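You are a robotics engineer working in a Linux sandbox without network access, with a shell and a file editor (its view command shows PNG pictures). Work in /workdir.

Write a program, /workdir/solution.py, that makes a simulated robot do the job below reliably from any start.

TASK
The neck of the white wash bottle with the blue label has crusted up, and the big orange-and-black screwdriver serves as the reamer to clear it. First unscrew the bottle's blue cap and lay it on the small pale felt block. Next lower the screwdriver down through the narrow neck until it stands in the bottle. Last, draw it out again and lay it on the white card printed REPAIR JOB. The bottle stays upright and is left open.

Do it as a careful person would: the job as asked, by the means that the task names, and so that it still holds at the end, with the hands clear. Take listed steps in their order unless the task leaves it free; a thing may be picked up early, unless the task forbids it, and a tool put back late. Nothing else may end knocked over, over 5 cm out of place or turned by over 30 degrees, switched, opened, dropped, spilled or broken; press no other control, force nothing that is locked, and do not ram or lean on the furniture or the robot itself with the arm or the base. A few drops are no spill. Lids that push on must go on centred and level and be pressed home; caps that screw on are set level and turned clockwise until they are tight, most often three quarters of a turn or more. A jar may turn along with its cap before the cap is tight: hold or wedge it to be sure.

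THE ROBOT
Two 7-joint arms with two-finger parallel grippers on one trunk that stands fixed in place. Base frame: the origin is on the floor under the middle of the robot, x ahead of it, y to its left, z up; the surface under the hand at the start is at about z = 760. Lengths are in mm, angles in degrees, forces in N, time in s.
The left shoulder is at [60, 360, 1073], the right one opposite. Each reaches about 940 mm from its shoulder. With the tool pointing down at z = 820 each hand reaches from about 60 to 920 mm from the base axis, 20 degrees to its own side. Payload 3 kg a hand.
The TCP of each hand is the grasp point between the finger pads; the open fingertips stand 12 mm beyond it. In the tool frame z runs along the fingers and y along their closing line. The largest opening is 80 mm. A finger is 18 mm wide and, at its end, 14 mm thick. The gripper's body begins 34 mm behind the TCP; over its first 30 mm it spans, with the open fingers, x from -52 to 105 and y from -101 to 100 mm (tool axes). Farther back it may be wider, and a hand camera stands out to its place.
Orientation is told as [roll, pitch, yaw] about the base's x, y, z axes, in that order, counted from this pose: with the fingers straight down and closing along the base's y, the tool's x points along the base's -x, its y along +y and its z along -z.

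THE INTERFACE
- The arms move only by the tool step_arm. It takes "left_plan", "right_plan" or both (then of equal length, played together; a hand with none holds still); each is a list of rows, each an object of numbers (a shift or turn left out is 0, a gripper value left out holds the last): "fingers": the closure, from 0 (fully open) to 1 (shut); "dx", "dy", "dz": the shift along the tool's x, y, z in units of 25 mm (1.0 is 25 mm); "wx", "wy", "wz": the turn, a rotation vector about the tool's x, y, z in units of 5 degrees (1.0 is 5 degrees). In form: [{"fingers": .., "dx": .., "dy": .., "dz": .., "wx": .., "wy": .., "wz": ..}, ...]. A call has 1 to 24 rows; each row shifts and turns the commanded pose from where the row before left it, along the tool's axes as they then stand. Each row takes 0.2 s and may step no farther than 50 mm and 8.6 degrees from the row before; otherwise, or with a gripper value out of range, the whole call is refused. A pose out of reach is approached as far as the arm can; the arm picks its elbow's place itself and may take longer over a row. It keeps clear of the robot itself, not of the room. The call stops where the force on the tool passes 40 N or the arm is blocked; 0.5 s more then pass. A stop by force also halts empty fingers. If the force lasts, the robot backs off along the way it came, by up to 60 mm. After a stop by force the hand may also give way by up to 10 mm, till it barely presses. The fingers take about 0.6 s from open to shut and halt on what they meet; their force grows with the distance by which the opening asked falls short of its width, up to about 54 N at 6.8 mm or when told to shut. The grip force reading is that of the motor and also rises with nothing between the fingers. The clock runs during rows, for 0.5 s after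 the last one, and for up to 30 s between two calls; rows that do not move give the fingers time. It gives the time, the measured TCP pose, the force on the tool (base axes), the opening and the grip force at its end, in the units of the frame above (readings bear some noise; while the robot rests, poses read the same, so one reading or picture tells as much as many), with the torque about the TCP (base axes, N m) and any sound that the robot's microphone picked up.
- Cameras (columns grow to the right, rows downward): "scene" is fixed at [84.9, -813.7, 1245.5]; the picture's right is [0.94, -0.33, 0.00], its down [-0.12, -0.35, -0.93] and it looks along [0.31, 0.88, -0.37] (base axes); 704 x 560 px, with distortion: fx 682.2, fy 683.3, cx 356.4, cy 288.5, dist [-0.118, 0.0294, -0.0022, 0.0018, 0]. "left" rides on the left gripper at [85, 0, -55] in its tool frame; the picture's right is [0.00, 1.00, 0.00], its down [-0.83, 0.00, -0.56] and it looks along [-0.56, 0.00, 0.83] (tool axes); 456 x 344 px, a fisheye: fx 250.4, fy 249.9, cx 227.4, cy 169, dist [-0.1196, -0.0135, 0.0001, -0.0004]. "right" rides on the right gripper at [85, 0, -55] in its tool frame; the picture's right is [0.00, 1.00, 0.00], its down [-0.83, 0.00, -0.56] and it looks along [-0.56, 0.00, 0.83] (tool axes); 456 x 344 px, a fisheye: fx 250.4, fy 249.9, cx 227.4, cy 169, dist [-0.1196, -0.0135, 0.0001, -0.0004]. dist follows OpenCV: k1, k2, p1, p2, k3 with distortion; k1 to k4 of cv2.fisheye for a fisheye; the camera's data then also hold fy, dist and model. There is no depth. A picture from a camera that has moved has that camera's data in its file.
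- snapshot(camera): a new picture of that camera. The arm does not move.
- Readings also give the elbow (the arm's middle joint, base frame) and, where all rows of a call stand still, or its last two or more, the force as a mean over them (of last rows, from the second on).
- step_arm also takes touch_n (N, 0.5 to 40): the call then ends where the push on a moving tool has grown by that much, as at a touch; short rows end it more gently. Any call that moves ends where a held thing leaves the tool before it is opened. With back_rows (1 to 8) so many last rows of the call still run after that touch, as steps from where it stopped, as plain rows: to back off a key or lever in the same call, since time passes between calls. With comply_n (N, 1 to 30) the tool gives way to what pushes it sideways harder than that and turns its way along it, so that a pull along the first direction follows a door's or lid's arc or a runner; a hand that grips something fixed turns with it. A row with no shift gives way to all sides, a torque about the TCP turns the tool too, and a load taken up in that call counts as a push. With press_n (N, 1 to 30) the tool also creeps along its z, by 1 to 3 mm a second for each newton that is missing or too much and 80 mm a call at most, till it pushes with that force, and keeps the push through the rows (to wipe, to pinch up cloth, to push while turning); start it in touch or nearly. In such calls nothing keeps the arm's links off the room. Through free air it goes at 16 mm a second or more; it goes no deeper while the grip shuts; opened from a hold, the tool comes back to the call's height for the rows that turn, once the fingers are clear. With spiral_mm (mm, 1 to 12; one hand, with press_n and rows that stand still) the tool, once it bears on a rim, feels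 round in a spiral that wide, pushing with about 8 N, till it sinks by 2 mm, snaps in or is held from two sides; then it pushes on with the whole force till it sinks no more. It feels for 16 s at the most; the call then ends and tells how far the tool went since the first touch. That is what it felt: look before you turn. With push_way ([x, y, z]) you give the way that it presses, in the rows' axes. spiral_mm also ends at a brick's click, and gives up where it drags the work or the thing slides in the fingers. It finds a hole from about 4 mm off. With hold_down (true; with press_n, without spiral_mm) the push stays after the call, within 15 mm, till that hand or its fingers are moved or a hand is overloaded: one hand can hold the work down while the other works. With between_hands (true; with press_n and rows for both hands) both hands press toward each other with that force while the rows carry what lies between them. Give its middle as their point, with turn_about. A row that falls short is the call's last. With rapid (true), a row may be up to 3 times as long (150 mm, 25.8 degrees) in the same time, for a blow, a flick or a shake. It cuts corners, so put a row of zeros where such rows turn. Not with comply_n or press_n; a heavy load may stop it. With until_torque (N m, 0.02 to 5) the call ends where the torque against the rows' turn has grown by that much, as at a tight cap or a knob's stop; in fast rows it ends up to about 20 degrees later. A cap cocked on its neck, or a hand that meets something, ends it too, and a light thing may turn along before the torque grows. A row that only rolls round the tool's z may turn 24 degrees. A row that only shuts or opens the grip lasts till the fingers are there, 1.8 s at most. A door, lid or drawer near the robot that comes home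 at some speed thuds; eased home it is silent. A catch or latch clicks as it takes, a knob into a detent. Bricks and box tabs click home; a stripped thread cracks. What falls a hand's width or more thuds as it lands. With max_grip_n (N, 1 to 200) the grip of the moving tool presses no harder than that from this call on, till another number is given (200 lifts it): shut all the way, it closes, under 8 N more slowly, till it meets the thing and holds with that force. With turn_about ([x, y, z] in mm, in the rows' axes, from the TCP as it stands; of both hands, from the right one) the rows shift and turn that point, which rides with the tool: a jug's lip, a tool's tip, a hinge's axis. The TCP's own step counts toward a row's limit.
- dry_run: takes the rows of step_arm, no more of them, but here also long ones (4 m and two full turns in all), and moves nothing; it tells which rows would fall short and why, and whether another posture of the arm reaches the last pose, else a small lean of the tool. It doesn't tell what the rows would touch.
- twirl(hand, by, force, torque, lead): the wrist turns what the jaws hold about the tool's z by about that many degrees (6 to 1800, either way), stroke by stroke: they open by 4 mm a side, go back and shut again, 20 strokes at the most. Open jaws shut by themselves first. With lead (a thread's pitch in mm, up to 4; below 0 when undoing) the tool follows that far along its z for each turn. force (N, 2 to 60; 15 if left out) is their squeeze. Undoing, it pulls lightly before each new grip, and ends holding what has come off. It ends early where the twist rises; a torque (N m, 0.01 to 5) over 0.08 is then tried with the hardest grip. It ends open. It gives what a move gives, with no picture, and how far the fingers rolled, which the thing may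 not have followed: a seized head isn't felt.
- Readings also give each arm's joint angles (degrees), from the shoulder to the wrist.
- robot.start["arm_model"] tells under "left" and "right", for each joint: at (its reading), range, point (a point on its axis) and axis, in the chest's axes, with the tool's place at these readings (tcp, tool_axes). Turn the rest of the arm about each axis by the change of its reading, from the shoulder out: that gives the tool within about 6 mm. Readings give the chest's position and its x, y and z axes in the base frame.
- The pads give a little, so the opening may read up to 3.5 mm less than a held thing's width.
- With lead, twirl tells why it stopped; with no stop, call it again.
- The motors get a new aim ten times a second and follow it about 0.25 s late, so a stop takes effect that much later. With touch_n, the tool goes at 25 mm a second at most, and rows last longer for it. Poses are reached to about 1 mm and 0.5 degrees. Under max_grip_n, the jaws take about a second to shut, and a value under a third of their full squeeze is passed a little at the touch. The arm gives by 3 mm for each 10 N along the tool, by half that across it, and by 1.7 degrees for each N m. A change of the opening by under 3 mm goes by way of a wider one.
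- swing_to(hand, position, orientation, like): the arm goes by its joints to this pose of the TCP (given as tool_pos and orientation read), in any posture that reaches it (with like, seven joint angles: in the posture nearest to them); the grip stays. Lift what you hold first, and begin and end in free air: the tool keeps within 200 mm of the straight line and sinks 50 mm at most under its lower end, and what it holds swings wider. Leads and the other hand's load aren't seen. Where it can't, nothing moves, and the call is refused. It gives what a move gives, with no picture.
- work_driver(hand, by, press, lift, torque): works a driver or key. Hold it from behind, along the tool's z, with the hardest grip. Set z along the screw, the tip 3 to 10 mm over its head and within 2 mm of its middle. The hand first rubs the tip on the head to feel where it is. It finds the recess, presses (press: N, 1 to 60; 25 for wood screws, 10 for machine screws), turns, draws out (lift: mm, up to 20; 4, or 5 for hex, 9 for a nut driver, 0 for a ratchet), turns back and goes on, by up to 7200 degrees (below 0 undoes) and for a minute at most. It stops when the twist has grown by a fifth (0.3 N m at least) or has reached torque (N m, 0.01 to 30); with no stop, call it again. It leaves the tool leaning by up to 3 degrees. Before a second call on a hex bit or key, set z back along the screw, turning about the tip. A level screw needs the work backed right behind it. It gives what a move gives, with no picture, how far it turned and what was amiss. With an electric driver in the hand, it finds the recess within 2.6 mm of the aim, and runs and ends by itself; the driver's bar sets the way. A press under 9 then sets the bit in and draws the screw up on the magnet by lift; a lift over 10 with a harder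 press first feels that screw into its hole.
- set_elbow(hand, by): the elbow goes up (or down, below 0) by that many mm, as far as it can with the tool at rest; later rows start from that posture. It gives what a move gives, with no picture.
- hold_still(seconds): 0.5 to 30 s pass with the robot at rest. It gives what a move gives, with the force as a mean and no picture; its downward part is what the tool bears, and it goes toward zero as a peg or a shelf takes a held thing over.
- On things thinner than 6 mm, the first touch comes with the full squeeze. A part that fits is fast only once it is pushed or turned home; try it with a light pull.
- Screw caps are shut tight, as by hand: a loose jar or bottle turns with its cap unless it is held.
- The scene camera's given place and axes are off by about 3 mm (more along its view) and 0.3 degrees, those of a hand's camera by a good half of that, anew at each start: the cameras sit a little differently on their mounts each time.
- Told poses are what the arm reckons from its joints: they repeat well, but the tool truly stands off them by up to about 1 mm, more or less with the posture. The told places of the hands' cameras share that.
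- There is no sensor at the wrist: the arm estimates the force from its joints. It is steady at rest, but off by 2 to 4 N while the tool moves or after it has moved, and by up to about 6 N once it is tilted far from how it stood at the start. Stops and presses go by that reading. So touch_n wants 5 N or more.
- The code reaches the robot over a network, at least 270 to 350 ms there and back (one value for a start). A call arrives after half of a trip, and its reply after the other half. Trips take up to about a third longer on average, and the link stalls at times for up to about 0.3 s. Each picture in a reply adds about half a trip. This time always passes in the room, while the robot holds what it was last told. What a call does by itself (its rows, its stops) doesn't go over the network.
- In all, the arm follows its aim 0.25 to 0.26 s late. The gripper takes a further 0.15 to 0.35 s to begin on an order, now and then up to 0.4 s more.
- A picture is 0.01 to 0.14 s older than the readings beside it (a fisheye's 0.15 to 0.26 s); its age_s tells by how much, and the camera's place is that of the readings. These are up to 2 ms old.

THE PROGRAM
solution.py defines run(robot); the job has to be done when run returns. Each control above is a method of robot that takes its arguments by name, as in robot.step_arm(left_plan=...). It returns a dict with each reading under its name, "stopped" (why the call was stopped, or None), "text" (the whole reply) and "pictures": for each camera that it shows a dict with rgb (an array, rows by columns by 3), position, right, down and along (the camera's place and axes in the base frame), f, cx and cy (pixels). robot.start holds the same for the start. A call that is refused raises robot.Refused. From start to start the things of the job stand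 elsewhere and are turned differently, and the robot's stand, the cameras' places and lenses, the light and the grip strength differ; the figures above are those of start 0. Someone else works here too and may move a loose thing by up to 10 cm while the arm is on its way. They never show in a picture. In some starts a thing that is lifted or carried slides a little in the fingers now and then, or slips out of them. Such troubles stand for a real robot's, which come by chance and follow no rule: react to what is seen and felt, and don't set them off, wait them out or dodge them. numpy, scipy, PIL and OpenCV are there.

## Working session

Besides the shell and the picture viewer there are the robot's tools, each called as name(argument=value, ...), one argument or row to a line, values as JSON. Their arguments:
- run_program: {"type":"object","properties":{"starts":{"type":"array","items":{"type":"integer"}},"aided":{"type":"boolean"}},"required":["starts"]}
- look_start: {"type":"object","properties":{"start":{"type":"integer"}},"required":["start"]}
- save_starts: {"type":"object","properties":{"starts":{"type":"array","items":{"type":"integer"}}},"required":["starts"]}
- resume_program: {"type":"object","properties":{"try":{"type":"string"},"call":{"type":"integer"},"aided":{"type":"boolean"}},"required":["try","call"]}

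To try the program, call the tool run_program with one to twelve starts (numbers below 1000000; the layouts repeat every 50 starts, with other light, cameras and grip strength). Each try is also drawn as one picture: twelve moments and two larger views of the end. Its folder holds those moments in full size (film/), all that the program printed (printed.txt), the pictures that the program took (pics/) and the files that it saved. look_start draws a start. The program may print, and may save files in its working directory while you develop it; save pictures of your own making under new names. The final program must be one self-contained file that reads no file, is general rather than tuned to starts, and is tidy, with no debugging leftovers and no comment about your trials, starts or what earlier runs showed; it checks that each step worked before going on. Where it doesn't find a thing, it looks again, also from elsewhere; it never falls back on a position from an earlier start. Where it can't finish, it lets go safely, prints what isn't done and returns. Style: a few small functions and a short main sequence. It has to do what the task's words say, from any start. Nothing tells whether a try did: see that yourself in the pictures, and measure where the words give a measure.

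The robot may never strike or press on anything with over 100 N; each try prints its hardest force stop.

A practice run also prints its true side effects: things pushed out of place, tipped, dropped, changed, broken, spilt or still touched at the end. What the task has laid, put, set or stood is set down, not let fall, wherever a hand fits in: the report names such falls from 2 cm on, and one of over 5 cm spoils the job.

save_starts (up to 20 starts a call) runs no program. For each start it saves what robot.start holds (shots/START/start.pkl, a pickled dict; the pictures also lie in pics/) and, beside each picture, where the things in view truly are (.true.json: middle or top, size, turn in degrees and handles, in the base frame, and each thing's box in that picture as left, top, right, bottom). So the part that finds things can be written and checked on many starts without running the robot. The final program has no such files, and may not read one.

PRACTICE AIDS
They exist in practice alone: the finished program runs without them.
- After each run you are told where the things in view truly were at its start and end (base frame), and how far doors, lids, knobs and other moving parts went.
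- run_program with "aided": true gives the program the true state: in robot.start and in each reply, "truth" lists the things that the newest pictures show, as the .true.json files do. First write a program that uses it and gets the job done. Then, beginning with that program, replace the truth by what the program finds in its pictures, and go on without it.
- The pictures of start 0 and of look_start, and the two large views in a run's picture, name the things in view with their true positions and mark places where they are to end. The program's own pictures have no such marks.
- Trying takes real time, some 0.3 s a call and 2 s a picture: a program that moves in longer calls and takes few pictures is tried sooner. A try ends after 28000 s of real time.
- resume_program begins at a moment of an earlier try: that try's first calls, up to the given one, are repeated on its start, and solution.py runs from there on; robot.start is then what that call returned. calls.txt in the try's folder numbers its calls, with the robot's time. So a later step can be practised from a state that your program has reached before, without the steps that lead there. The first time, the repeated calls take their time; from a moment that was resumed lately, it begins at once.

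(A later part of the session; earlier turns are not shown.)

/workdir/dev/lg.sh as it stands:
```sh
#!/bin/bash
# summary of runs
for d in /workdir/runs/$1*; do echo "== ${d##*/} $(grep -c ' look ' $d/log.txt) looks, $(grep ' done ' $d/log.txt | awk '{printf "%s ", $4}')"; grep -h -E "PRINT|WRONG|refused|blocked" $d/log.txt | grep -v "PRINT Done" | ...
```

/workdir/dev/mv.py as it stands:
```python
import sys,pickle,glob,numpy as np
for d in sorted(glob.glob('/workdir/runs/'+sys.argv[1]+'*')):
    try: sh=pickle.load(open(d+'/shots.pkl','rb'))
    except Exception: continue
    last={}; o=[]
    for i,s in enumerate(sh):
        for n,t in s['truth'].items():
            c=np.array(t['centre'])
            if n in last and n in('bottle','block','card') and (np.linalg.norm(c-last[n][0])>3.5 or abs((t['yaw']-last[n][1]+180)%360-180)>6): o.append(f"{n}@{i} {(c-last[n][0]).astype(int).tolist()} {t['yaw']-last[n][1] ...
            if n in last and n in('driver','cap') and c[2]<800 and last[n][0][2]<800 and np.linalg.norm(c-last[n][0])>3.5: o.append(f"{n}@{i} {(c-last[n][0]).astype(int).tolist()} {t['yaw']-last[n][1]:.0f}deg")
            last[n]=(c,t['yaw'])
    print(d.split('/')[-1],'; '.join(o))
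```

run_program(
  starts=[130,131,132,133,134,150,151,152,153,154,155,156],
  aided=true,
)

```text
start 130: the program ran to its end; ended at 218 s after 102 calls; force stops 0; side effects: none; picture: runs/028_start130/film.png
truly, at the start (base frame, mm): board wash bottle middle [338.0, 64.0, 839.0], turned 138.0 degrees; felt polishing block middle [322.0, 325.0, 772.0], turned -58.0 degrees; cross screwdriver middle [420.0, 150.0, 775.0], turned 90.0 degrees; wash bottle top [338.0, 64.0, 764.0], turned 138.0 degrees; index card middle [415.0, -57.0, 761.0], turned 169.0 degrees; curing box lid middle [580.0, 340.0, 836.0], turned to -0.0 degrees (shut 0.0, open 105.0); curing box key middle [516.0, 310.0, 785.0], slid to -0.0 (shut 0.0, open 2.0); white UV curing box middle [580.0, 340.0, 794.0], turned 90.0 degrees; ultrasonic bath lid middle [579.0, 70.0, 883.0], turned to -0.0 degrees (shut 0.0, open 105.0); clear glass guard middle [425.0, 350.0, 769.0], turned 87.0 degrees; gold phone middle [425.0, 350.0, 764.0], turned 87.0 degrees; blue screen heater plug middle [823.0, -200.0, 860.0], turned -90.0 degrees; blue bottle cap middle [338.0, 64.0, 913.0], turned 138.0 degrees; mics drawer middle [727.0, -443.0, 944.0], slid to 0.0 (shut 0.0, open 95.0); blue screen heater middle [580.0, -200.0, 800.0], turned 90.0 degrees; steel ultrasonic bath middle [580.0, 70.0, 820.0], turned 90.0 degrees
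truly, at the end (base frame, mm): board wash bottle middle [339.0, 62.0, 839.0], turned 144.0 degrees; felt polishing block middle [323.0, 325.0, 772.0], turned -57.0 degrees; cross screwdriver middle [436.0, -48.0, 775.0], turned -8.0 degrees; wash bottle top [339.0, 62.0, 764.0], turned 144.0 degrees; index card middle [415.0, -57.0, 761.0], turned 169.0 degrees; mics drawer middle [727.0, -443.0, 944.0], slid to 0.0 (shut 0.0, open 95.0); ports drawer middle [727.0, -526.0, 944.0], slid to 0.0 (shut 0.0, open 95.0)
truly, parts that move: curing box lid turns from 0 (shut) to 105 (open) degrees: -0 at the start, -0 to -0 on the way, -0 at the end; curing box key slides from 0 (shut) to 2 (open) mm: -0 at the start, -0 to -0 on the way, -0 at the end; ultrasonic bath lid turns from 0 (shut) to 105 (open) degrees: -0 at the start, -0 to -0 on the way, -0 at the end; mics drawer slides from 0 (shut) to 95 (open) mm: 0 at the start, 0 to 0 on the way, 0 at the end; battery charger key slides from 0 (shut) to 2 (open) mm: -0 at the start, -0 to -0 on the way, -0 at the end; ultrasonic bath key slides from 0 (shut) to 2 (open) mm: -0 at the start, -0 to -0 on the way, -0 at the end; ports drawer slides from 0 (shut) to 95 (open) mm: 0 at the start, 0 to 0 on the way, 0 at the end; screen heater key slides from 0 (shut) to 2 (open) mm: -0 at the start, -0 to -0 on the way, -0 at the end
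Done.

start 131: the program ran to its end; ended at 208 s after 95 calls; force stops 0; side effects: none; picture: runs/028_start131/film.png
truly, at the start (base frame, mm): board wash bottle middle [265.0, 94.0, 839.0], turned 37.0 degrees; felt polishing block middle [240.0, -19.0, 772.0], turned -104.0 degrees; cross screwdriver middle [374.0, 63.0, 775.0], turned 102.0 degrees; wash bottle top [265.0, 94.0, 764.0], turned 37.0 degrees; index card middle [285.0, -120.0, 761.0], turned 90.0 degrees; blue screen heater plug middle [773.0, -200.0, 860.0], turned -90.0 degrees; mics drawer middle [677.0, -443.0, 944.0], slid to 0.0 (shut 0.0, open 95.0); blue screen heater cord middle [699.0, -191.0, 775.0]; blue screen heater middle [530.0, -200.0, 800.0], turned 90.0 degrees; curing box lid middle [530.0, 340.0, 836.0], turned to -0.0 degrees (shut 0.0, open 105.0); ultrasonic bath lid middle [529.0, 70.0, 883.0], turned to -0.0 degrees (shut 0.0, open 105.0); cameras drawer middle [677.0, -443.0, 866.0], slid to 0.0 (shut 0.0, open 95.0); blue bottle cap middle [265.0, 94.0, 913.0], turned 37.0 degrees; grey spares cabinet middle [682.0, -485.0, 880.0], turned 90.0 degrees; steel ultrasonic bath plug middle [773.0, 70.0, 860.0], turned -90.0 degrees; screen heater key middle [454.0, -230.0, 788.0], slid to -0.0 (shut 0.0, open 2.0)
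truly, at the end (base frame, mm): board wash bottle middle [264.0, 94.0, 839.0], turned 37.0 degrees; felt polishing block middle [240.0, -19.0, 772.0], turned -105.0 degrees; cross screwdriver middle [283.0, -137.0, 777.0], turned -94.0 degrees; wash bottle top [264.0, 94.0, 764.0], turned 37.0 degrees; index card middle [285.0, -121.0, 761.0], turned 90.0 degrees; mics drawer middle [677.0, -443.0, 944.0], slid to 0.0 (shut 0.0, open 95.0); ports drawer middle [677.0, -526.0, 944.0], slid to 0.0 (shut 0.0, open 95.0)
truly, parts that move: mics drawer slides from 0 (shut) to 95 (open) mm: 0 at the start, 0 to 0 on the way, 0 at the end; curing box lid turns from 0 (shut) to 105 (open) degrees: -0 at the start, -0 to -0 on the way, -0 at the end; ultrasonic bath lid turns from 0 (shut) to 105 (open) degrees: -0 at the start, -0 to -0 on the way, -0 at the end; cameras drawer slides from 0 (shut) to 95 (open) mm: 0 at the start, 0 to 0 on the way, 0 at the end; screen heater key slides from 0 (shut) to 2 (open) mm: -0 at the start, -0 to -0 on the way, -0 at the end; ports drawer slides from 0 (shut) to 95 (open) mm: 0 at the start, 0 to 0 on the way, 0 at the end; curing box key slides from 0 (shut) to 2 (open) mm: -0 at the start, -0 to -0 on the way, -0 at the end; battery charger key slides from 0 (shut) to 2 (open) mm: -0 at the start, -0 to -0 on the way, -0 at the end
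Done.

start 132: the program ran to its end; ended at 241 s after 110 calls; force stops 0; side effects: none; picture: runs/028_start132/film.png
truly, at the start (base frame, mm): board wash bottle middle [298.0, 136.0, 839.0], turned -8.0 degrees; felt polishing block middle [306.0, 431.0, 772.0], turned -104.0 degrees; cross screwdriver middle [416.0, 133.0, 775.0], turned -111.0 degrees; wash bottle top [298.0, 136.0, 764.0], turned -8.0 degrees; index card middle [320.0, -130.0, 761.0], turned 87.0 degrees; ultrasonic bath lid middle [579.0, 120.0, 883.0], turned to -0.0 degrees (shut 0.0, open 105.0); blue screen heater plug middle [823.0, -150.0, 860.0], turned -90.0 degrees; steel ultrasonic bath plug middle [823.0, 120.0, 860.0], turned -90.0 degrees; curing box lid middle [580.0, 390.0, 836.0], turned to -0.0 degrees (shut 0.0, open 105.0); blue screen heater middle [580.0, -150.0, 800.0], turned 90.0 degrees; blue screen heater cord middle [749.0, -142.0, 775.0]; blue bottle cap middle [298.0, 136.0, 913.0], turned -9.0 degrees; steel ultrasonic bath middle [580.0, 120.0, 820.0], turned 90.0 degrees; clear glass guard middle [425.0, 400.0, 769.0], turned 87.0 degrees; gold phone middle [425.0, 400.0, 764.0], turned 87.0 degrees; white UV curing box middle [580.0, 390.0, 794.0], turned 90.0 degrees
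truly, at the end (base frame, mm): board wash bottle middle [298.0, 135.0, 839.0], turned -6.0 degrees; felt polishing block middle [306.0, 431.0, 772.0], turned -104.0 degrees; cross screwdriver middle [316.0, -111.0, 778.0], turned 89.0 degrees; wash bottle top [298.0, 135.0, 764.0], turned -6.0 degrees; index card middle [320.0, -130.0, 761.0], turned 87.0 degrees; ports drawer middle [727.0, -477.0, 944.0], slid to 0.0 (shut 0.0, open 95.0); mics drawer middle [727.0, -394.0, 944.0], slid to 0.0 (shut 0.0, open 95.0)
truly, parts that move: ultrasonic bath lid turns from 0 (shut) to 105 (open) degrees: -0 at the start, -0 to -0 on the way, -0 at the end; curing box lid turns from 0 (shut) to 105 (open) degrees: -0 at the start, -0 to -0 on the way, -0 at the end; ports drawer slides from 0 (shut) to 95 (open) mm: 0 at the start, 0 to 0 on the way, 0 at the end; mics drawer slides from 0 (shut) to 95 (open) mm: 0 at the start, 0 to 0 on the way, 0 at the end; curing box key slides from 0 (shut) to 2 (open) mm: -0 at the start, -0 to -0 on the way, -0 at the end; battery charger key slides from 0 (shut) to 2 (open) mm: -0 at the start, -0 to -0 on the way, -0 at the end; ultrasonic bath key slides from 0 (shut) to 2 (open) mm: -0 at the start, -0 to -0 on the way, -0 at the end; screen heater key slides from 0 (shut) to 2 (open) mm: -0 at the start, -0 to -0 on the way, -0 at the end
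Done.

start 133: the program ran to its end; ended at 299 s after 136 calls; force stops 0; side effects: none; picture: runs/028_start133/film.png
truly, at the start (base frame, mm): board wash bottle middle [347.0, -46.0, 839.0], turned 158.0 degrees; felt polishing block middle [355.0, 136.0, 772.0], turned -94.0 degrees; cross screwdriver middle [470.0, 200.0, 775.0], turned 90.0 degrees; wash bottle top [347.0, -46.0, 764.0], turned 158.0 degrees; index card middle [359.0, -160.0, 761.0], turned -80.0 degrees; ultrasonic bath lid middle [629.0, 120.0, 883.0], turned to -0.0 degrees (shut 0.0, open 105.0); mics drawer middle [777.0, -393.0, 944.0], slid to 0.0 (shut 0.0, open 95.0); ports drawer middle [777.0, -476.0, 944.0], slid to 0.0 (shut 0.0, open 95.0); steel ultrasonic bath middle [630.0, 120.0, 820.0], turned 90.0 degrees; cameras drawer middle [777.0, -393.0, 866.0], slid to 0.0 (shut 0.0, open 95.0); ultrasonic bath key middle [576.0, 90.0, 787.0], slid to -0.0 (shut 0.0, open 2.0); grey spares cabinet middle [782.0, -435.0, 880.0], turned 90.0 degrees; speakers drawer middle [777.0, -476.0, 866.0], slid to 0.0 (shut 0.0, open 95.0); blue screen heater middle [630.0, -150.0, 800.0], turned 90.0 degrees; cracked screen middle [465.0, -180.0, 768.0], turned 94.0 degrees; blue bottle cap middle [347.0, -46.0, 913.0], turned 158.0 degrees
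truly, at the end (base frame, mm): board wash bottle middle [345.0, -46.0, 839.0], turned 158.0 degrees; felt polishing block middle [355.0, 136.0, 772.0], turned -94.0 degrees; cross screwdriver middle [365.0, -144.0, 778.0], turned 72.0 degrees; wash bottle top [345.0, -46.0, 764.0], turned 158.0 degrees; index card middle [359.0, -160.0, 761.0], turned -80.0 degrees; ports drawer middle [777.0, -476.0, 944.0], slid to 0.0 (shut 0.0, open 95.0)
truly, parts that move: ultrasonic bath lid turns from 0 (shut) to 105 (open) degrees: -0 at the start, -0 to -0 on the way, -0 at the end; mics drawer slides from 0 (shut) to 95 (open) mm: 0 at the start, 0 to 0 on the way, 0 at the end; ports drawer slides from 0 (shut) to 95 (open) mm: 0 at the start, 0 to 0 on the way, 0 at the end; cameras drawer slides from 0 (shut) to 95 (open) mm: 0 at the start, 0 to 0 on the way, 0 at the end; ultrasonic bath key slides from 0 (shut) to 2 (open) mm: -0 at the start, -0 to -0 on the way, -0 at the end; speakers drawer slides from 0 (shut) to 95 (open) mm: 0 at the start, 0 to 0 on the way, 0 at the end; curing box lid turns from 0 (shut) to 105 (open) degrees: -0 at the start, -0 to -0 on the way, -0 at the end; curing box key slides from 0 (shut) to 2 (open) mm: -0 at the start, -0 to -0 on the way, -0 at the end
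While trying to stand the screwdriver in the bottle: a thing has moved.
While trying to stand the screwdriver in the bottle: a thing has moved.
Done.

start 134: the program ran to its end; ended at 304 s after 134 calls; force stops 0; side effects: none; picture: runs/028_start134/film.png
truly, at the start (base frame, mm): board wash bottle middle [365.0, -5.0, 839.0], turned 176.0 degrees; felt polishing block middle [381.0, 416.0, 772.0], turned -15.0 degrees; cross screwdriver middle [437.0, 104.0, 775.0], turned -173.0 degrees; wash bottle top [365.0, -5.0, 764.0], turned 176.0 degrees; index card middle [385.0, -120.0, 761.0], turned 90.0 degrees; ultrasonic bath lid middle [629.0, 70.0, 883.0], turned to -0.0 degrees (shut 0.0, open 105.0); blue bottle cap middle [365.0, -5.0, 913.0], turned 176.0 degrees; blue screen heater middle [630.0, -200.0, 800.0], turned 90.0 degrees; screen heater key middle [554.0, -230.0, 788.0], slid to -0.0 (shut 0.0, open 2.0); mics drawer middle [777.0, -443.0, 944.0], slid to 0.0 (shut 0.0, open 95.0); cracked screen middle [465.0, -230.0, 768.0], turned 94.0 degrees; red broken phone middle [465.0, -230.0, 763.0], turned 94.0 degrees; curing box lid middle [630.0, 340.0, 836.0], turned to -0.0 degrees (shut 0.0, open 105.0); steel ultrasonic bath middle [630.0, 70.0, 820.0], turned 90.0 degrees; blue screen heater plug middle [873.0, -200.0, 860.0], turned -90.0 degrees; curing box key middle [566.0, 310.0, 785.0], slid to -0.0 (shut 0.0, open 2.0)
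truly, at the end (base frame, mm): board wash bottle middle [367.0, -7.0, 839.0], turned 174.0 degrees; felt polishing block middle [381.0, 416.0, 772.0], turned -15.0 degrees; cross screwdriver middle [392.0, -105.0, 773.0], turned 58.0 degrees; wash bottle top [367.0, -7.0, 764.0], turned 174.0 degrees; index card middle [385.0, -120.0, 761.0], turned 90.0 degrees; mics drawer middle [777.0, -443.0, 944.0], slid to 0.0 (shut 0.0, open 95.0)
truly, parts that move: ultrasonic bath lid turns from 0 (shut) to 105 (open) degrees: -0 at the start, -0 to -0 on the way, -0 at the end; screen heater key slides from 0 (shut) to 2 (open) mm: -0 at the start, -0 to -0 on the way, -0 at the end; mics drawer slides from 0 (shut) to 95 (open) mm: 0 at the start, 0 to 0 on the way, 0 at the end; curing box lid turns from 0 (shut) to 105 (open) degrees: -0 at the start, -0 to -0 on the way, -0 at the end; curing box key slides from 0 (shut) to 2 (open) mm: -0 at the start, -0 to -0 on the way, -0 at the end; ultrasonic bath key slides from 0 (shut) to 2 (open) mm: -0 at the start, -0 to -0 on the way, -0 at the end; cameras drawer slides from 0 (shut) to 95 (open) mm: 0 at the start, 0 to 0 on the way, 0 at the end; ports drawer slides from 0 (shut) to 95 (open) mm: 0 at the start, 0 to 0 on the way, 0 at the end
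While trying to stand the screwdriver in the bottle: the driver slipped out of the right hand.
While trying to draw the screwdriver out and lay it on the card: a thing has moved.
While trying to draw the screwdriver out and lay it on the card: the driver did not come to rest where it should.
Done.

start 150: the program ran to its end; ended at 270 s after 116 calls; force stops 0; side effects: none; picture: runs/028_start150/film.png
truly, at the start (base frame, mm): board wash bottle middle [381.0, -119.0, 839.0], turned 82.0 degrees; felt polishing block middle [374.0, 111.0, 772.0], turned 75.0 degrees; cross screwdriver middle [305.0, 18.0, 775.0], turned 171.0 degrees; wash bottle top [381.0, -119.0, 764.0], turned 82.0 degrees; index card middle [285.0, -170.0, 761.0], turned 90.0 degrees; ultrasonic bath lid middle [529.0, 20.0, 883.0], turned to -0.0 degrees (shut 0.0, open 105.0); blue bottle cap middle [381.0, -119.0, 913.0], turned 82.0 degrees; steel ultrasonic bath plug middle [773.0, 20.0, 860.0], turned -90.0 degrees; blue screen heater middle [530.0, -250.0, 800.0], turned 90.0 degrees; steel ultrasonic bath middle [530.0, 20.0, 820.0], turned 90.0 degrees; cracked screen middle [365.0, -280.0, 768.0], turned 94.0 degrees; mics drawer middle [677.0, -493.0, 944.0], slid to 0.0 (shut 0.0, open 95.0); red broken phone middle [365.0, -280.0, 763.0], turned 94.0 degrees; steel ultrasonic bath cord middle [689.0, 29.0, 774.0]; cameras drawer middle [677.0, -493.0, 866.0], slid to 0.0 (shut 0.0, open 95.0); ports drawer middle [677.0, -576.0, 944.0], slid to 0.0 (shut 0.0, open 95.0)
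truly, at the end (base frame, mm): board wash bottle middle [381.0, -119.0, 839.0], turned 82.0 degrees; felt polishing block middle [374.0, 112.0, 772.0], turned 75.0 degrees; cross screwdriver middle [304.0, -161.0, 777.0], turned 60.0 degrees; wash bottle top [381.0, -119.0, 764.0], turned 82.0 degrees; index card middle [286.0, -171.0, 761.0], turned 90.0 degrees; mics drawer middle [677.0, -493.0, 944.0], slid to 0.0 (shut 0.0, open 95.0); ports drawer middle [677.0, -576.0, 944.0], slid to 0.0 (shut 0.0, open 95.0)
truly, parts that move: ultrasonic bath lid turns from 0 (shut) to 105 (open) degrees: -0 at the start, -0 to -0 on the way, -0 at the end; mics drawer slides from 0 (shut) to 95 (open) mm: 0 at the start, 0 to 0 on the way, 0 at the end; cameras drawer slides from 0 (shut) to 95 (open) mm: 0 at the start, 0 to 0 on the way, 0 at the end; ports drawer slides from 0 (shut) to 95 (open) mm: 0 at the start, 0 to 0 on the way, 0 at the end; curing box lid turns from 0 (shut) to 105 (open) degrees: -0 at the start, -0 to -0 on the way, -0 at the end; battery charger key slides from 0 (shut) to 2 (open) mm: -0 at the start, -0 to -0 on the way, -0 at the end; curing box key slides from 0 (shut) to 2 (open) mm: -0 at the start, -0 to -0 on the way, -0 at the end; ultrasonic bath key slides from 0 (shut) to 2 (open) mm: -0 at the start, -0 to -0 on the way, -0 at the end
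Done.

start 151: the program ran to its end; ended at 368 s after 173 calls; force stops 0; side effects: none; picture: runs/028_start151/film.png
truly, at the start (base frame, mm): board wash bottle middle [394.0, 60.0, 839.0], turned -179.0 degrees; felt polishing block middle [372.0, 166.0, 772.0], turned -103.0 degrees; cross screwdriver middle [470.0, 100.0, 775.0], turned 90.0 degrees; wash bottle top [394.0, 60.0, 764.0], turned -179.0 degrees; index card middle [438.0, -102.0, 761.0], turned -106.0 degrees; curing box lid middle [630.0, 290.0, 836.0], turned to -0.0 degrees (shut 0.0, open 105.0); ultrasonic bath lid middle [629.0, 20.0, 883.0], turned to -0.0 degrees (shut 0.0, open 105.0); blue screen heater middle [630.0, -250.0, 800.0], turned 90.0 degrees; white UV curing box middle [630.0, 290.0, 794.0], turned 90.0 degrees; curing box key middle [566.0, 260.0, 785.0], slid to -0.0 (shut 0.0, open 2.0); screen heater key middle [554.0, -280.0, 788.0], slid to -0.0 (shut 0.0, open 2.0); blue bottle cap middle [394.0, 60.0, 913.0], turned -179.0 degrees; cracked screen middle [465.0, -280.0, 768.0], turned 94.0 degrees; white UV curing box plug middle [873.0, 290.0, 860.0], turned -90.0 degrees; ultrasonic bath key middle [576.0, -10.0, 787.0], slid to -0.0 (shut 0.0, open 2.0); red broken phone middle [465.0, -280.0, 763.0], turned 94.0 degrees
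truly, at the end (base frame, mm): board wash bottle middle [396.0, 60.0, 839.0], turned -178.0 degrees; felt polishing block middle [372.0, 166.0, 772.0], turned -103.0 degrees; cross screwdriver middle [441.0, -86.0, 778.0], turned 74.0 degrees; wash bottle top [396.0, 60.0, 764.0], turned -178.0 degrees; index card middle [438.0, -101.0, 761.0], turned -106.0 degrees; mics drawer middle [777.0, -493.0, 944.0], slid to 0.0 (shut 0.0, open 95.0)
truly, parts that move: curing box lid turns from 0 (shut) to 105 (open) degrees: -0 at the start, -0 to -0 on the way, -0 at the end; ultrasonic bath lid turns from 0 (shut) to 105 (open) degrees: -0 at the start, -0 to -0 on the way, -0 at the end; curing box key slides from 0 (shut) to 2 (open) mm: -0 at the start, -0 to -0 on the way, -0 at the end; screen heater key slides from 0 (shut) to 2 (open) mm: -0 at the start, -0 to -0 on the way, -0 at the end; ultrasonic bath key slides from 0 (shut) to 2 (open) mm: -0 at the start, -0 to -0 on the way, -0 at the end; battery charger key slides from 0 (shut) to 2 (open) mm: -0 at the start, -0 to -0 on the way, -0 at the end; mics drawer slides from 0 (shut) to 95 (open) mm: 0 at the start, 0 to 0 on the way, 0 at the end; right cupboard door turns from 0 (shut) to 100 (open) degrees: 0 at the start, 0 to 0 on the way, 0 at the end
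While trying to stand the screwdriver in the bottle: the driver slipped out of the left hand.
While trying to stand the screwdriver in the bottle: the driver slipped out of the left hand.
While trying to stand the screwdriver in the bottle: the driver did not come to rest where it should.
Done.

start 152: the program ran to its end; ended at 246 s after 110 calls; force stops 0; side effects: none; picture: runs/028_start152/film.png
truly, at the start (base frame, mm): board wash bottle middle [327.0, 142.0, 839.0], turned 144.0 degrees; felt polishing block middle [329.0, 328.0, 772.0], turned 22.0 degrees; cross screwdriver middle [420.0, 200.0, 775.0], turned 90.0 degrees; wash bottle top [327.0, 142.0, 764.0], turned 144.0 degrees; index card middle [331.0, -3.0, 761.0], turned -82.0 degrees; ultrasonic bath lid middle [579.0, 120.0, 883.0], turned to -0.0 degrees (shut 0.0, open 105.0); curing box lid middle [580.0, 390.0, 836.0], turned to -0.0 degrees (shut 0.0, open 105.0); blue bottle cap middle [327.0, 142.0, 913.0], turned 144.0 degrees; blue screen heater middle [580.0, -150.0, 800.0], turned 90.0 degrees; steel ultrasonic bath middle [580.0, 120.0, 820.0], turned 90.0 degrees; white UV curing box middle [580.0, 390.0, 794.0], turned 90.0 degrees; clear glass guard middle [425.0, 400.0, 769.0], turned 87.0 degrees; gold phone middle [425.0, 400.0, 764.0], turned 87.0 degrees; blue screen heater plug middle [823.0, -150.0, 860.0], turned -90.0 degrees; steel ultrasonic bath plug middle [823.0, 120.0, 860.0], turned -90.0 degrees; cracked screen middle [415.0, -180.0, 768.0], turned 94.0 degrees
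truly, at the end (base frame, mm): board wash bottle middle [327.0, 145.0, 839.0], turned 145.0 degrees; felt polishing block middle [329.0, 328.0, 772.0], turned 22.0 degrees; cross screwdriver middle [333.0, -4.0, 775.0], turned 102.0 degrees; wash bottle top [327.0, 145.0, 764.0], turned 145.0 degrees; index card middle [331.0, -3.0, 761.0], turned -82.0 degrees; ports drawer middle [727.0, -476.0, 944.0], slid to 0.0 (shut 0.0, open 95.0); mics drawer middle [727.0, -393.0, 944.0], slid to 0.0 (shut 0.0, open 95.0)
truly, parts that move: ultrasonic bath lid turns from 0 (shut) to 105 (open) degrees: -0 at the start, -0 to -0 on the way, -0 at the end; curing box lid turns from 0 (shut) to 105 (open) degrees: -0 at the start, -0 to -0 on the way, -0 at the end; ports drawer slides from 0 (shut) to 95 (open) mm: 0 at the start, 0 to 0 on the way, 0 at the end; mics drawer slides from 0 (shut) to 95 (open) mm: 0 at the start, 0 to 0 on the way, 0 at the end; battery charger key slides from 0 (shut) to 2 (open) mm: -0 at the start, -0 to -0 on the way, -0 at the end; curing box key slides from 0 (shut) to 2 (open) mm: -0 at the start, -0 to -0 on the way, -0 at the end; ultrasonic bath key slides from 0 (shut) to 2 (open) mm: -0 at the start, -0 to -0 on the way, -0 at the end; screen heater key slides from 0 (shut) to 2 (open) mm: -0 at the start, -0 to -0 on the way, -0 at the end
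Done.

start 153: the program ran to its end; ended at 214 s after 96 calls; force stops 0; side effects: none; picture: runs/028_start153/film.png
truly, at the start (base frame, mm): board wash bottle middle [348.0, 156.0, 839.0], turned -127.0 degrees; felt polishing block middle [307.0, 338.0, 772.0], turned -7.0 degrees; cross screwdriver middle [420.0, 150.0, 775.0], turned 90.0 degrees; wash bottle top [348.0, 156.0, 764.0], turned -127.0 degrees; index card middle [313.0, -41.0, 761.0], turned 96.0 degrees; ultrasonic bath lid middle [579.0, 70.0, 883.0], turned to -0.0 degrees (shut 0.0, open 105.0); curing box lid middle [580.0, 340.0, 836.0], turned to -0.0 degrees (shut 0.0, open 105.0); blue bottle cap middle [348.0, 156.0, 913.0], turned -127.0 degrees; white UV curing box middle [580.0, 340.0, 794.0], turned 90.0 degrees; steel ultrasonic bath middle [580.0, 70.0, 820.0], turned 90.0 degrees; clear glass guard middle [425.0, 350.0, 769.0], turned 87.0 degrees; gold phone middle [425.0, 350.0, 764.0], turned 87.0 degrees; white UV curing box plug middle [823.0, 340.0, 860.0], turned -90.0 degrees; blue screen heater middle [580.0, -200.0, 800.0], turned 90.0 degrees; screen heater key middle [504.0, -230.0, 788.0], slid to -0.0 (shut 0.0, open 2.0); black battery charger middle [580.0, 580.0, 782.0], turned 90.0 degrees
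truly, at the end (base frame, mm): board wash bottle middle [350.0, 156.0, 839.0], turned -126.0 degrees; felt polishing block middle [307.0, 338.0, 772.0], turned -7.0 degrees; cross screwdriver middle [308.0, -58.0, 774.0], turned -87.0 degrees; wash bottle top [350.0, 156.0, 764.0], turned -126.0 degrees; index card middle [313.0, -41.0, 761.0], turned 96.0 degrees; mics drawer middle [727.0, -443.0, 944.0], slid to 0.0 (shut 0.0, open 95.0); ports drawer middle [727.0, -526.0, 944.0], slid to 0.0 (shut 0.0, open 95.0)
truly, parts that move: ultrasonic bath lid turns from 0 (shut) to 105 (open) degrees: -0 at the start, -0 to -0 on the way, -0 at the end; curing box lid turns from 0 (shut) to 105 (open) degrees: -0 at the start, -0 to -0 on the way, -0 at the end; screen heater key slides from 0 (shut) to 2 (open) mm: -0 at the start, -0 to -0 on the way, -0 at the end; mics drawer slides from 0 (shut) to 95 (open) mm: 0 at the start, 0 to 0 on the way, 0 at the end; ports drawer slides from 0 (shut) to 95 (open) mm: 0 at the start, 0 to 0 on the way, 0 at the end; curing box key slides from 0 (shut) to 2 (open) mm: -0 at the start, -0 to -0 on the way, -0 at the end; battery charger key slides from 0 (shut) to 2 (open) mm: -0 at the start, -0 to -0 on the way, -0 at the end; ultrasonic bath key slides from 0 (shut) to 2 (open) mm: -0 at the start, -0 to -0 on the way, -0 at the end
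Done.

start 154: the program ran to its end; ended at 223 s after 101 calls; force stops 0; side effects: none; picture: runs/028_start154/film.png
truly, at the start (base frame, mm): board wash bottle middle [398.0, 76.0, 839.0], turned 103.0 degrees; felt polishing block middle [376.0, -16.0, 772.0], turned 135.0 degrees; cross screwdriver middle [470.0, 150.0, 775.0], turned 90.0 degrees; wash bottle top [398.0, 76.0, 764.0], turned 103.0 degrees; index card middle [385.0, -120.0, 761.0], turned 90.0 degrees; curing box lid middle [630.0, 340.0, 836.0], turned to -0.0 degrees (shut 0.0, open 105.0); blue bottle cap middle [398.0, 76.0, 913.0], turned 103.0 degrees; curing box key middle [566.0, 310.0, 785.0], slid to -0.0 (shut 0.0, open 2.0); clear glass guard middle [475.0, 350.0, 769.0], turned 87.0 degrees; gold phone middle [475.0, 350.0, 764.0], turned 87.0 degrees; blue screen heater middle [630.0, -200.0, 800.0], turned 90.0 degrees; screen heater key middle [554.0, -230.0, 788.0], slid to -0.0 (shut 0.0, open 2.0); white UV curing box middle [630.0, 340.0, 794.0], turned 90.0 degrees; ultrasonic bath lid middle [629.0, 70.0, 883.0], turned to -0.0 degrees (shut 0.0, open 105.0); cracked screen middle [465.0, -230.0, 768.0], turned 94.0 degrees; red broken phone middle [465.0, -230.0, 763.0], turned 94.0 degrees
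truly, at the end (base frame, mm): board wash bottle middle [399.0, 76.0, 839.0], turned 104.0 degrees; felt polishing block middle [376.0, -16.0, 772.0], turned 135.0 degrees; cross screwdriver middle [393.0, -101.0, 775.0], turned 64.0 degrees; wash bottle top [399.0, 76.0, 764.0], turned 104.0 degrees; index card middle [385.0, -120.0, 761.0], turned 90.0 degrees
truly, parts that move: curing box lid turns from 0 (shut) to 105 (open) degrees: -0 at the start, -0 to -0 on the way, -0 at the end; curing box key slides from 0 (shut) to 2 (open) mm: -0 at the start, -0 to -0 on the way, -0 at the end; screen heater key slides from 0 (shut) to 2 (open) mm: -0 at the start, -0 to -0 on the way, -0 at the end; ultrasonic bath lid turns from 0 (shut) to 105 (open) degrees: -0 at the start, -0 to -0 on the way, -0 at the end; battery charger key slides from 0 (shut) to 2 (open) mm: -0 at the start, -0 to -0 on the way, -0 at the end; ultrasonic bath key slides from 0 (shut) to 2 (open) mm: -0 at the start, -0 to -0 on the way, -0 at the end; top bench drawer slides from 0 (shut) to 360 (open) mm: 0 at the start, 0 to 0 on the way, 0 at the end; mics drawer slides from 0 (shut) to 95 (open) mm: 0 at the start, 0 to 0 on the way, 0 at the end
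Done.

start 155: the program ran to its end; ended at 230 s after 105 calls; force stops 0; side effects: none; picture: runs/028_start155/film.png
truly, at the start (base frame, mm): board wash bottle middle [342.0, 82.0, 839.0], turned -71.0 degrees; felt polishing block middle [297.0, 260.0, 772.0], turned 153.0 degrees; cross screwdriver middle [434.0, 183.0, 775.0], turned -95.0 degrees; wash bottle top [342.0, 82.0, 764.0], turned -71.0 degrees; index card middle [335.0, -70.0, 761.0], turned 90.0 degrees; blue bottle cap middle [342.0, 82.0, 913.0], turned -71.0 degrees; curing box lid middle [580.0, 390.0, 836.0], turned to -0.0 degrees (shut 0.0, open 105.0); curing box key middle [516.0, 360.0, 785.0], slid to -0.0 (shut 0.0, open 2.0); white UV curing box middle [580.0, 390.0, 794.0], turned 90.0 degrees; clear glass guard middle [425.0, 400.0, 769.0], turned 87.0 degrees; ultrasonic bath lid middle [579.0, 120.0, 883.0], turned to -0.0 degrees (shut 0.0, open 105.0); gold phone middle [425.0, 400.0, 764.0], turned 87.0 degrees; screen heater key middle [503.0, -180.0, 788.0], slid to -0.0 (shut 0.0, open 2.0); cracked screen middle [415.0, -180.0, 768.0], turned 94.0 degrees; red broken phone middle [415.0, -180.0, 763.0], turned 94.0 degrees; blue screen heater middle [580.0, -150.0, 800.0], turned 90.0 degrees
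truly, at the end (base frame, mm): board wash bottle middle [344.0, 83.0, 839.0], turned -71.0 degrees; felt polishing block middle [297.0, 260.0, 772.0], turned 153.0 degrees; cross screwdriver middle [332.0, -85.0, 773.0], turned -117.0 degrees; wash bottle top [344.0, 83.0, 764.0], turned -71.0 degrees; index card middle [335.0, -70.0, 761.0], turned 90.0 degrees; ports drawer middle [727.0, -477.0, 944.0], slid to 0.0 (shut 0.0, open 95.0); mics drawer middle [727.0, -394.0, 944.0], slid to 0.0 (shut 0.0, open 95.0)
truly, parts that move: curing box lid turns from 0 (shut) to 105 (open) degrees: -0 at the start, -0 to -0 on the way, -0 at the end; curing box key slides from 0 (shut) to 2 (open) mm: -0 at the start, -0 to -0 on the way, -0 at the end; ultrasonic bath lid turns from 0 (shut) to 105 (open) degrees: -0 at the start, -0 to -0 on the way, -0 at the end; screen heater key slides from 0 (shut) to 2 (open) mm: -0 at the start, -0 to -0 on the way, -0 at the end; battery charger key slides from 0 (shut) to 2 (open) mm: -0 at the start, -0 to -0 on the way, -0 at the end; ultrasonic bath key slides from 0 (shut) to 2 (open) mm: -0 at the start, -0 to -0 on the way, -0 at the end; ports drawer slides from 0 (shut) to 95 (open) mm: 0 at the start, 0 to 0 on the way, 0 at the end; mics drawer slides from 0 (shut) to 95 (open) mm: 0 at the start, 0 to 0 on the way, 0 at the end
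Done.

start 156: the program ran to its end; ended at 246 s after 113 calls; force stops 0; side effects: none; picture: runs/028_start156/film.png
truly, at the start (base frame, mm): board wash bottle middle [733.0, 25.0, 839.0], turned 41.0 degrees; felt polishing block middle [615.0, 235.0, 772.0], turned -140.0 degrees; cross screwdriver middle [720.0, 250.0, 775.0], turned 90.0 degrees; wash bottle top [733.0, 25.0, 764.0], turned 41.0 degrees; index card middle [604.0, -241.0, 761.0], turned -84.0 degrees; blue bottle cap middle [733.0, 25.0, 913.0], turned 41.0 degrees; cracked screen middle [715.0, -130.0, 768.0], turned 94.0 degrees; red broken phone middle [715.0, -130.0, 763.0], turned 94.0 degrees; screen heater key middle [803.0, -130.0, 788.0], slid to -0.0 (shut 0.0, open 2.0); blue screen heater middle [880.0, -100.0, 800.0], turned 90.0 degrees; ultrasonic bath lid middle [879.0, 170.0, 883.0], turned to -0.0 degrees (shut 0.0, open 105.0); mics drawer middle [1027.0, -344.0, 944.0], slid to 0.0 (shut 0.0, open 95.0); clear glass guard middle [725.0, 450.0, 769.0], turned 87.0 degrees; gold phone middle [725.0, 450.0, 764.0], turned 87.0 degrees
truly, at the end (base frame, mm): board wash bottle middle [733.0, 25.0, 839.0], turned 45.0 degrees; felt polishing block middle [615.0, 235.0, 772.0], turned -140.0 degrees; cross screwdriver middle [604.0, -223.0, 774.0], turned 93.0 degrees; wash bottle top [733.0, 25.0, 764.0], turned 45.0 degrees; index card middle [604.0, -242.0, 761.0], turned -84.0 degrees
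truly, parts that move: screen heater key slides from 0 (shut) to 2 (open) mm: -0 at the start, -0 to -0 on the way, -0 at the end; ultrasonic bath lid turns from 0 (shut) to 105 (open) degrees: -0 at the start, -0 to -0 on the way, -0 at the end; mics drawer slides from 0 (shut) to 95 (open) mm: 0 at the start, 0 to 0 on the way, 0 at the end; curing box lid turns from 0 (shut) to 105 (open) degrees: -0 at the start, -0 to -0 on the way, -0 at the end; curing box key slides from 0 (shut) to 2 (open) mm: -0 at the start, -0 to -0 on the way, -0 at the end; battery charger key slides from 0 (shut) to 2 (open) mm: -0 at the start, -0 to -0 on the way, -0 at the end; ultrasonic bath key slides from 0 (shut) to 2 (open) mm: -0 at the start, -0 to -0 on the way, -0 at the end; top bench drawer slides from 0 (shut) to 360 (open) mm: 0 at the start, 0 to 0 on the way, 0 at the end
Done.
```

```bash
cd /workdir; dev/lg.sh 028 170; python dev/mv.py 028; for s in 134 151; do echo "=== $s"; grep -n -E "enter|grip|PRINT|lower|gauge|true|look|stopped" runs/028_start$s/log.txt | sed -n '/done open_bottle/,$p;/lower/,$p' | cut -c1-210 | tail -n 62; done
```

```text
== 028_start130 24 looks, 105.90 162.10 203.00 210.70 217.60 
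== 028_start131 24 looks, 104.60 151.90 196.30 202.00 207.50 
== 028_start132 24 looks, 106.20 170.00 219.70 232.70 240.50 
== 028_start133 32 looks, 122.70 223.90 281.00 291.80 298.80 
 21.4    WRONG driver [461.0 133.0 773.0 | -71 71 68] lying {'name': 'cross screwdriver', 'centre': [461.0, 133.0, 775.0], 'size': [204.0, 34.0, 31.0], 'yaw': 90.0, 'tilt
 21.5 PRINT While trying to stand the screwdriver in the bottle: a thing has moved.
 24.6 PRINT While trying to stand the screwdriver in the bottle: a thing has moved.
== 028_start134 32 looks, 131.50 214.60 286.80 295.50 303.40 
 18.5 PRINT While trying to stand the screwdriver in the bottle: the driver slipped out of the right hand.
 29.1 PRINT While trying to draw the screwdriver out and lay it on the card: a thing has moved.
 33.7 PRINT While trying to draw the screwdriver out and lay it on the card: the driver did not come to rest where it should.
== 028_start150 24 looks, 141.00 198.80 249.70 262.80 269.60 
== 028_start151 40 looks, 103.80 295.70 351.90 360.30 368.00 
 13.7 PRINT While trying to stand the screwdriver in the bottle: the driver slipped out of the left hand.
 19.4 PRINT While trying to stand the screwdriver in the bottle: the driver slipped out of the left hand.
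 31.6 PRINT While trying to stand the screwdriver in the bottle: the driver did not come to rest where it should.
 41.2 search blocked [439 -97 760]
== 028_start152 24 looks, 133.60 189.50 230.80 239.40 246.30 
== 028_start153 24 looks, 109.30 158.20 201.20 207.10 214.10 
== 028_start154 24 looks, 114.00 169.80 210.20 217.80 222.80 
== 028_start155 24 looks, 105.20 165.90 211.30 223.80 229.80 
== 028_start156 27 looks, 134.80 189.40 231.70 237.40 246.20 
028_start130 
028_start131 
028_start132 
028_start133 driver@15 [-9, -67, 0] 0deg; driver@16 [-4, -31, 0] 0deg
028_start134 driver@15 [3, -5, 0] 1deg
028_start150 
028_start151 driver@14 [0, -6, 0] -2deg; driver@17 [24, -12, 0] 2deg
028_start152 
028_start153 
028_start154 
028_start155 
028_start156 
=== 134
86: 15.0 lower left True -1.20
88: 15.0 look 12 L t 131.50
92: 17.6 enter R cost 3.58 [487.7 112.2 777.6 | 11 -174 1] gap 12.02 links 40.92 [21 47 29 101 -25 44 54]
96: 17.7 look 13 R t 143.60
100: 18.1 look 14 R t 146.10
105: 18.5 grip right 32.40
106: 18.5 slide R [485 108 968] miss 38.52 0.32 [17 30 34 104 -15 56 50] F [-1 2 1] stopped in row 7 (right hand): the held thing left the tool; the commanded pose is now the measured one
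107: 18.5 PRINT While trying to stand the screwdriver in the bottle: the driver slipped out of the right hand.
108: 19.1 enter L cost 7.16 [443.5 102.9 1009.6 | -0 -162 -0] gap 106.47 links 73.22 [1 -2 30 128 11 70 25]
111: 19.2 look 15 L t 164.20
114: 23.0 enter L cost 2.54 [490.9 106.9 777.6 | 11 -174 1] gap 12.02 links 72.88 [11 28 17 132 -10 26 43]
117: 23.0 look 16 L t 171.20
121: 23.5 look 17 L t 173.80
126: 23.8 grip left 32.70
128: 24.6 enter L cost 2.21 [367.2 -3.5 967.3 | 120 32 -102] gap 35.87 links 72.86 [13 25 15 119 54 98 -146]
132: 24.6 enter R cost 6.42 [393.4 -162.6 1037.3 | -66 -79 -59] gap 79.48 links 73.18 [-6 -10 5 154 77 91 35]
136: 24.7 look 18 R t 197.60
139: 24.8 look 19 L t 197.60
140: 24.9 gauge L [360.9 -6.7 1041.4 | -174 -45 3] 0.46 hold [45.8 -0.3 14.1 | 2 79 0] was [49.4 0.0 9.8 | 0 81 0]
141: 24.9    true {'centre': [366.0, -3.0, 1039.0], 'size': [204.0, 34.0, 31.0], 'yaw': 53.0, 'tilt': 87, 'foot_top_z': [936.0, 1142.0], 'handles': [[364.0, -5.0, 1095.0]]}
143: 24.9 look 20 R t 199.70
146: 25.0 look 21 L t 199.70
147: 25.1 gauge L [363.2 -5.5 1038.6 | 173 48 1] 0.49 hold [47.2 -0.6 13.9 | -0 79 -1] was [45.8 -0.3 14.1 | 1 79 -1]
148: 25.1    true {'centre': [369.0, -1.0, 1037.0], 'size': [204.0, 34.0, 31.0], 'yaw': 30.0, 'tilt': 85, 'foot_top_z': [934.0, 1140.0], 'handles': [[364.0, -4.0, 1093.0]]}
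151: 25.1 slide L [367 -3 953] miss 15.18 0.09 [12 24 16 119 53 96 -146] F [-0 -3 -1] stopped in row 7 (left hand): the force on the tool changed by as much as was asked; the commanded pose now lies on the row'
152: 25.1 lower left True 2.12
154: 25.2 look 22 R t 214.60
158: 27.5 enter R cost 4.06 [362.9 -5.5 966.9 | -62 -79 -55] gap 12.05 links 73.13 [9 6 16 149 97 79 26]
163: 27.6 look 23 R t 226.00
167: 28.4 look 24 R t 228.70
170: 29.1 PRINT While trying to draw the screwdriver out and lay it on the card: a thing has moved.
172: 31.2 enter R cost 4.18 [364.2 -11.4 966.3 | -53 -69 -61] gap 12.05 links 73.13 [8 15 14 147 97 92 18]
174: 31.3 look 25 R t 235.40
178: 32.1 look 26 R t 238.20
183: 32.9 grip right 30.80
185: 33.2 enter R cost 3.91 [369.2 -145.9 777.6 | 88 -156 1] gap 15.32 links 73.04 [27 15 5 158 -12 8 -15]
189: 33.4 look 27 R t 254.30
193: 33.7 slide R [371 -149 784] miss 26.49 0.14 [25 8 8 159 -7 14 -21] F [1 3 -2] stopped in row 12 (right hand): the force on the tool changed by as much as was asked; the commanded pose now lies on the row's
194: 33.7 lower right True 32.48
195: 33.7 PRINT While trying to draw the screwdriver out and lay it on the card: the driver did not come to rest where it should.
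198: 34.2 enter L cost 12.19 [480.4 -86.5 1042.5 | 25 -140 9] gap 17.28 links 72.85 [9 29 34 90 17 84 58]
200: 34.3 look 28 L t 266.80
203: 36.0 enter R cost 3.48 [370.7 -146.4 777.6 | 84 -158 1] gap 14.56 links 73.03 [16 16 13 157 -25 10 -4]
207: 36.1 look 29 R t 274.80
212: 36.4 slide R [370 -149 765] miss 11.52 0.64 [20 16 9 158 -21 8 -9] F [1 3 2] stopped in row 9 (right hand): the force on the tool changed by as much as was asked; the commanded pose now lies on the row's l
213: 36.4 lower right True -1.52
215: 36.4 look 30 R t 286.80
221: 37.7 enter L cost 7.30 [371.5 -7.4 1146.6 | -0 -162 -0] gap 213.67 links 73.19 [2 -8 40 113 17 88 38]
225: 37.8 look 31 L t 295.50
233: 40.5 done look_over 295.50
237: 40.5 PRINT Done.
=== 151
118: 19.4 slide L [469 13 969] miss 11.89 0.43 [23 24 28 106 -32 85 -26] F [-2 -1 -1] stopped in row 7 (left hand): the held thing left the tool; the commanded pose is now the measured one
119: 19.4 PRINT While trying to stand the screwdriver in the bottle: the driver slipped out of the left hand.
120: 20.0 enter L cost 7.32 [476.9 93.9 1009.6 | -0 -162 -0] gap 96.02 links 73.42 [10 4 19 121 8 71 26]
122: 20.0 look 17 L t 154.40
125: 24.6 enter L cost 12.74 [493.1 138.1 776.1 | 125 126 -4] gap 12.27 links 63.07 [17 25 8 139 0 14 -65]
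128: 24.7 look 18 L t 163.70
132: 25.1 look 19 L t 166.20
137: 25.5 grip left 4.80
139: 26.0 enter R cost 7.82 [308.2 60.9 1129.5 | 170 -0 59] gap 48.70 links 73.18 [30 -24 36 138 -28 48 -98]
142: 26.0 look 20 R t 182.30
145: 26.7 enter L cost 5.71 [419.3 418.5 776.1 | 154 89 -5] gap 11.28 links 73.25 [-9 15 1 158 17 10 -144]
151: 27.0 slide L [419 418 763] miss 13.31 0.65 [-9 14 2 158 16 10 -144] F [-2 2 -1] stopped in row 8 (left hand): the force on the tool changed by as much as was asked; the commanded pose now lies on the row's
152: 27.0 lower left True 0.29
154: 27.0 look 21 L t 202.80
157: 29.3 enter R cost 3.84 [367.6 325.1 777.5 | -147 -86 -21] gap 12.09 links 68.81 [43 58 27 85 -44 31 -149]
164: 29.4 look 22 R t 223.00
168: 29.8 look 23 R t 225.50
173: 30.2 grip right 31.70
175: 31.0 enter R cost 1.73 [400.1 58.5 967.7 | -139 18 99] gap 20.97 links 72.56 [15 36 22 98 39 99 -138]
179: 31.1 enter L cost 7.09 [441.6 220.5 1008.6 | 56 -73 59] gap 88.39 links 73.36 [-13 11 2 139 69 105 28]
182: 31.2 look 24 L t 245.80
185: 31.3 look 25 R t 245.80
186: 31.4 gauge R [394.7 60.5 1037.7 | -177 25 3] 0.47 hold [47.2 -0.2 21.7 | 1 69 0] was [47.3 0.0 18.3 | 0 71 0]
187: 31.4    true {'centre': [397.0, 60.0, 1041.0], 'size': [204.0, 34.0, 31.0], 'yaw': 122.0, 'tilt': 91, 'foot_top_z': [938.0, 1143.0], 'handles': [[397.0, 59.0, 1097.0]]}
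189: 31.4 look 26 L t 248.00
192: 31.5 look 27 R t 248.00
193: 31.6 gauge R [397.4 59.5 1038.4 | -177 31 -3] 0.48 hold [48.1 -0.4 20.6 | 4 70 4] was [47.2 -0.2 21.7 | 0 69 -0]
194: 31.6    true {'centre': [397.0, 59.0, 1042.0], 'size': [204.0, 34.0, 31.0], 'yaw': -26.0, 'tilt': 88, 'foot_top_z': [940.0, 1145.0], 'handles': [[396.0, 60.0, 1099.0]]}
196: 31.6 slide R [399 59 975] miss 92.96 0.50 [12 28 25 96 41 106 -131] F [1 -0 0] stopped in row 7 (right hand): the force on the tool changed by as much as was asked; the commanded pose now lies on the row's
197: 31.6 lower right True 98.96
198: 31.6 PRINT While trying to stand the screwdriver in the bottle: the driver did not come to rest where it should.
201: 32.1 enter L cost 8.31 [307.1 59.6 1129.5 | 170 -0 59] gap 48.54 links 72.28 [20 -52 38 157 -0 43 -127]
206: 32.6 look 28 L t 264.80
209: 33.6 enter R cost 1.00 [399.9 59.1 969.2 | -140 19 99] gap 21.74 links 72.54 [12 36 26 98 37 98 -136]
213: 33.7 enter L cost 7.14 [383.9 204.1 1146.7 | 107 117 -26] gap 55.55 links 72.63 [2 -44 10 150 35 70 -87]
217: 33.8 look 29 L t 278.40
220: 33.9 look 30 R t 278.40
221: 34.0 gauge R [393.7 61.0 1040.0 | -178 23 5] 0.59 hold [45.8 -0.5 23.5 | 1 67 -0] was [48.1 -0.4 20.6 | 1 71 -1]
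222: 34.0    true {'centre': [397.0, 60.0, 1043.0], 'size': [204.0, 34.0, 31.0], 'yaw': -157.0, 'tilt': 90, 'foot_top_z': [941.0, 1145.0], 'handles': [[397.0, 61.0, 1100.0]]}
224: 34.0 look 31 L t 280.60
227: 34.1 look 32 R t 280.60
228: 34.2 gauge R [397.6 59.7 1039.9 | 179 -16 1] 0.61 hold [45.9 -0.6 22.9 | -2 67 -4] was [45.8 -0.5 23.5 | 1 67 -0]
229: 34.2    true {'centre': [400.0, 59.0, 1043.0], 'size': [204.0, 34.0, 31.0], 'yaw': -23.0, 'tilt': 87, 'foot_top_z': [940.0, 1146.0], 'handles': [[397.0, 61.0, 1099.0]]}
232: 34.2 slide R [401 59 955] miss 10.54 0.33 [13 35 25 99 36 96 -137] F [0 -1 -0] stopped in row 10 (right hand): the force on the tool changed by as much as was asked; the commanded pose now lies on the row'
233: 34.2 lower right True -2.52
235: 34.2 look 33 L t 295.70
239: 36.2 enter R cost 4.42 [395.0 58.5 966.8 | -28 -107 -21] gap 12.00 links 72.89 [12 28 23 111 50 87 41]
246: 36.4 look 34 R t 311.50
250: 37.1 look 35 R t 314.30
255: 37.8 grip right 33.00
257: 38.4 enter L cost 9.81 [355.6 -127.7 979.5 | -162 -29 -56] gap 30.68 links 46.65 [48 12 21 121 -51 60 -60]
259: 41.7 enter L cost 6.86 [429.9 280.5 1011.6 | -0 -162 -0] gap 46.44 links 73.35 [-4 -15 14 141 7 71 6]
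261: 41.8 look 36 L t 329.30
264: 43.3 enter R cost 2.01 [430.4 -126.7 777.6 | -104 134 11] gap 15.38 links 73.15 [11 22 22 150 27 0 -72]
269: 43.5 look 37 R t 340.00
274: 43.8 slide R [426 -134 765] miss 12.49 0.20 [11 22 23 151 33 0 -75] F [-2 -1 1] stopped in row 9 (right hand): the force on the tool changed by as much as was asked; the commanded pose now lies on the row'
275: 43.8 lower right True -0.52
277: 43.8 look 38 R t 351.90
283: 44.9 enter L cost 7.14 [407.0 61.7 1146.6 | -0 -162 -0] gap 213.67 links 73.39 [1 -11 33 116 15 89 30]
287: 45.0 look 39 L t 360.30
296: 47.8 done look_over 360.30
300: 47.8 PRINT Done.
```

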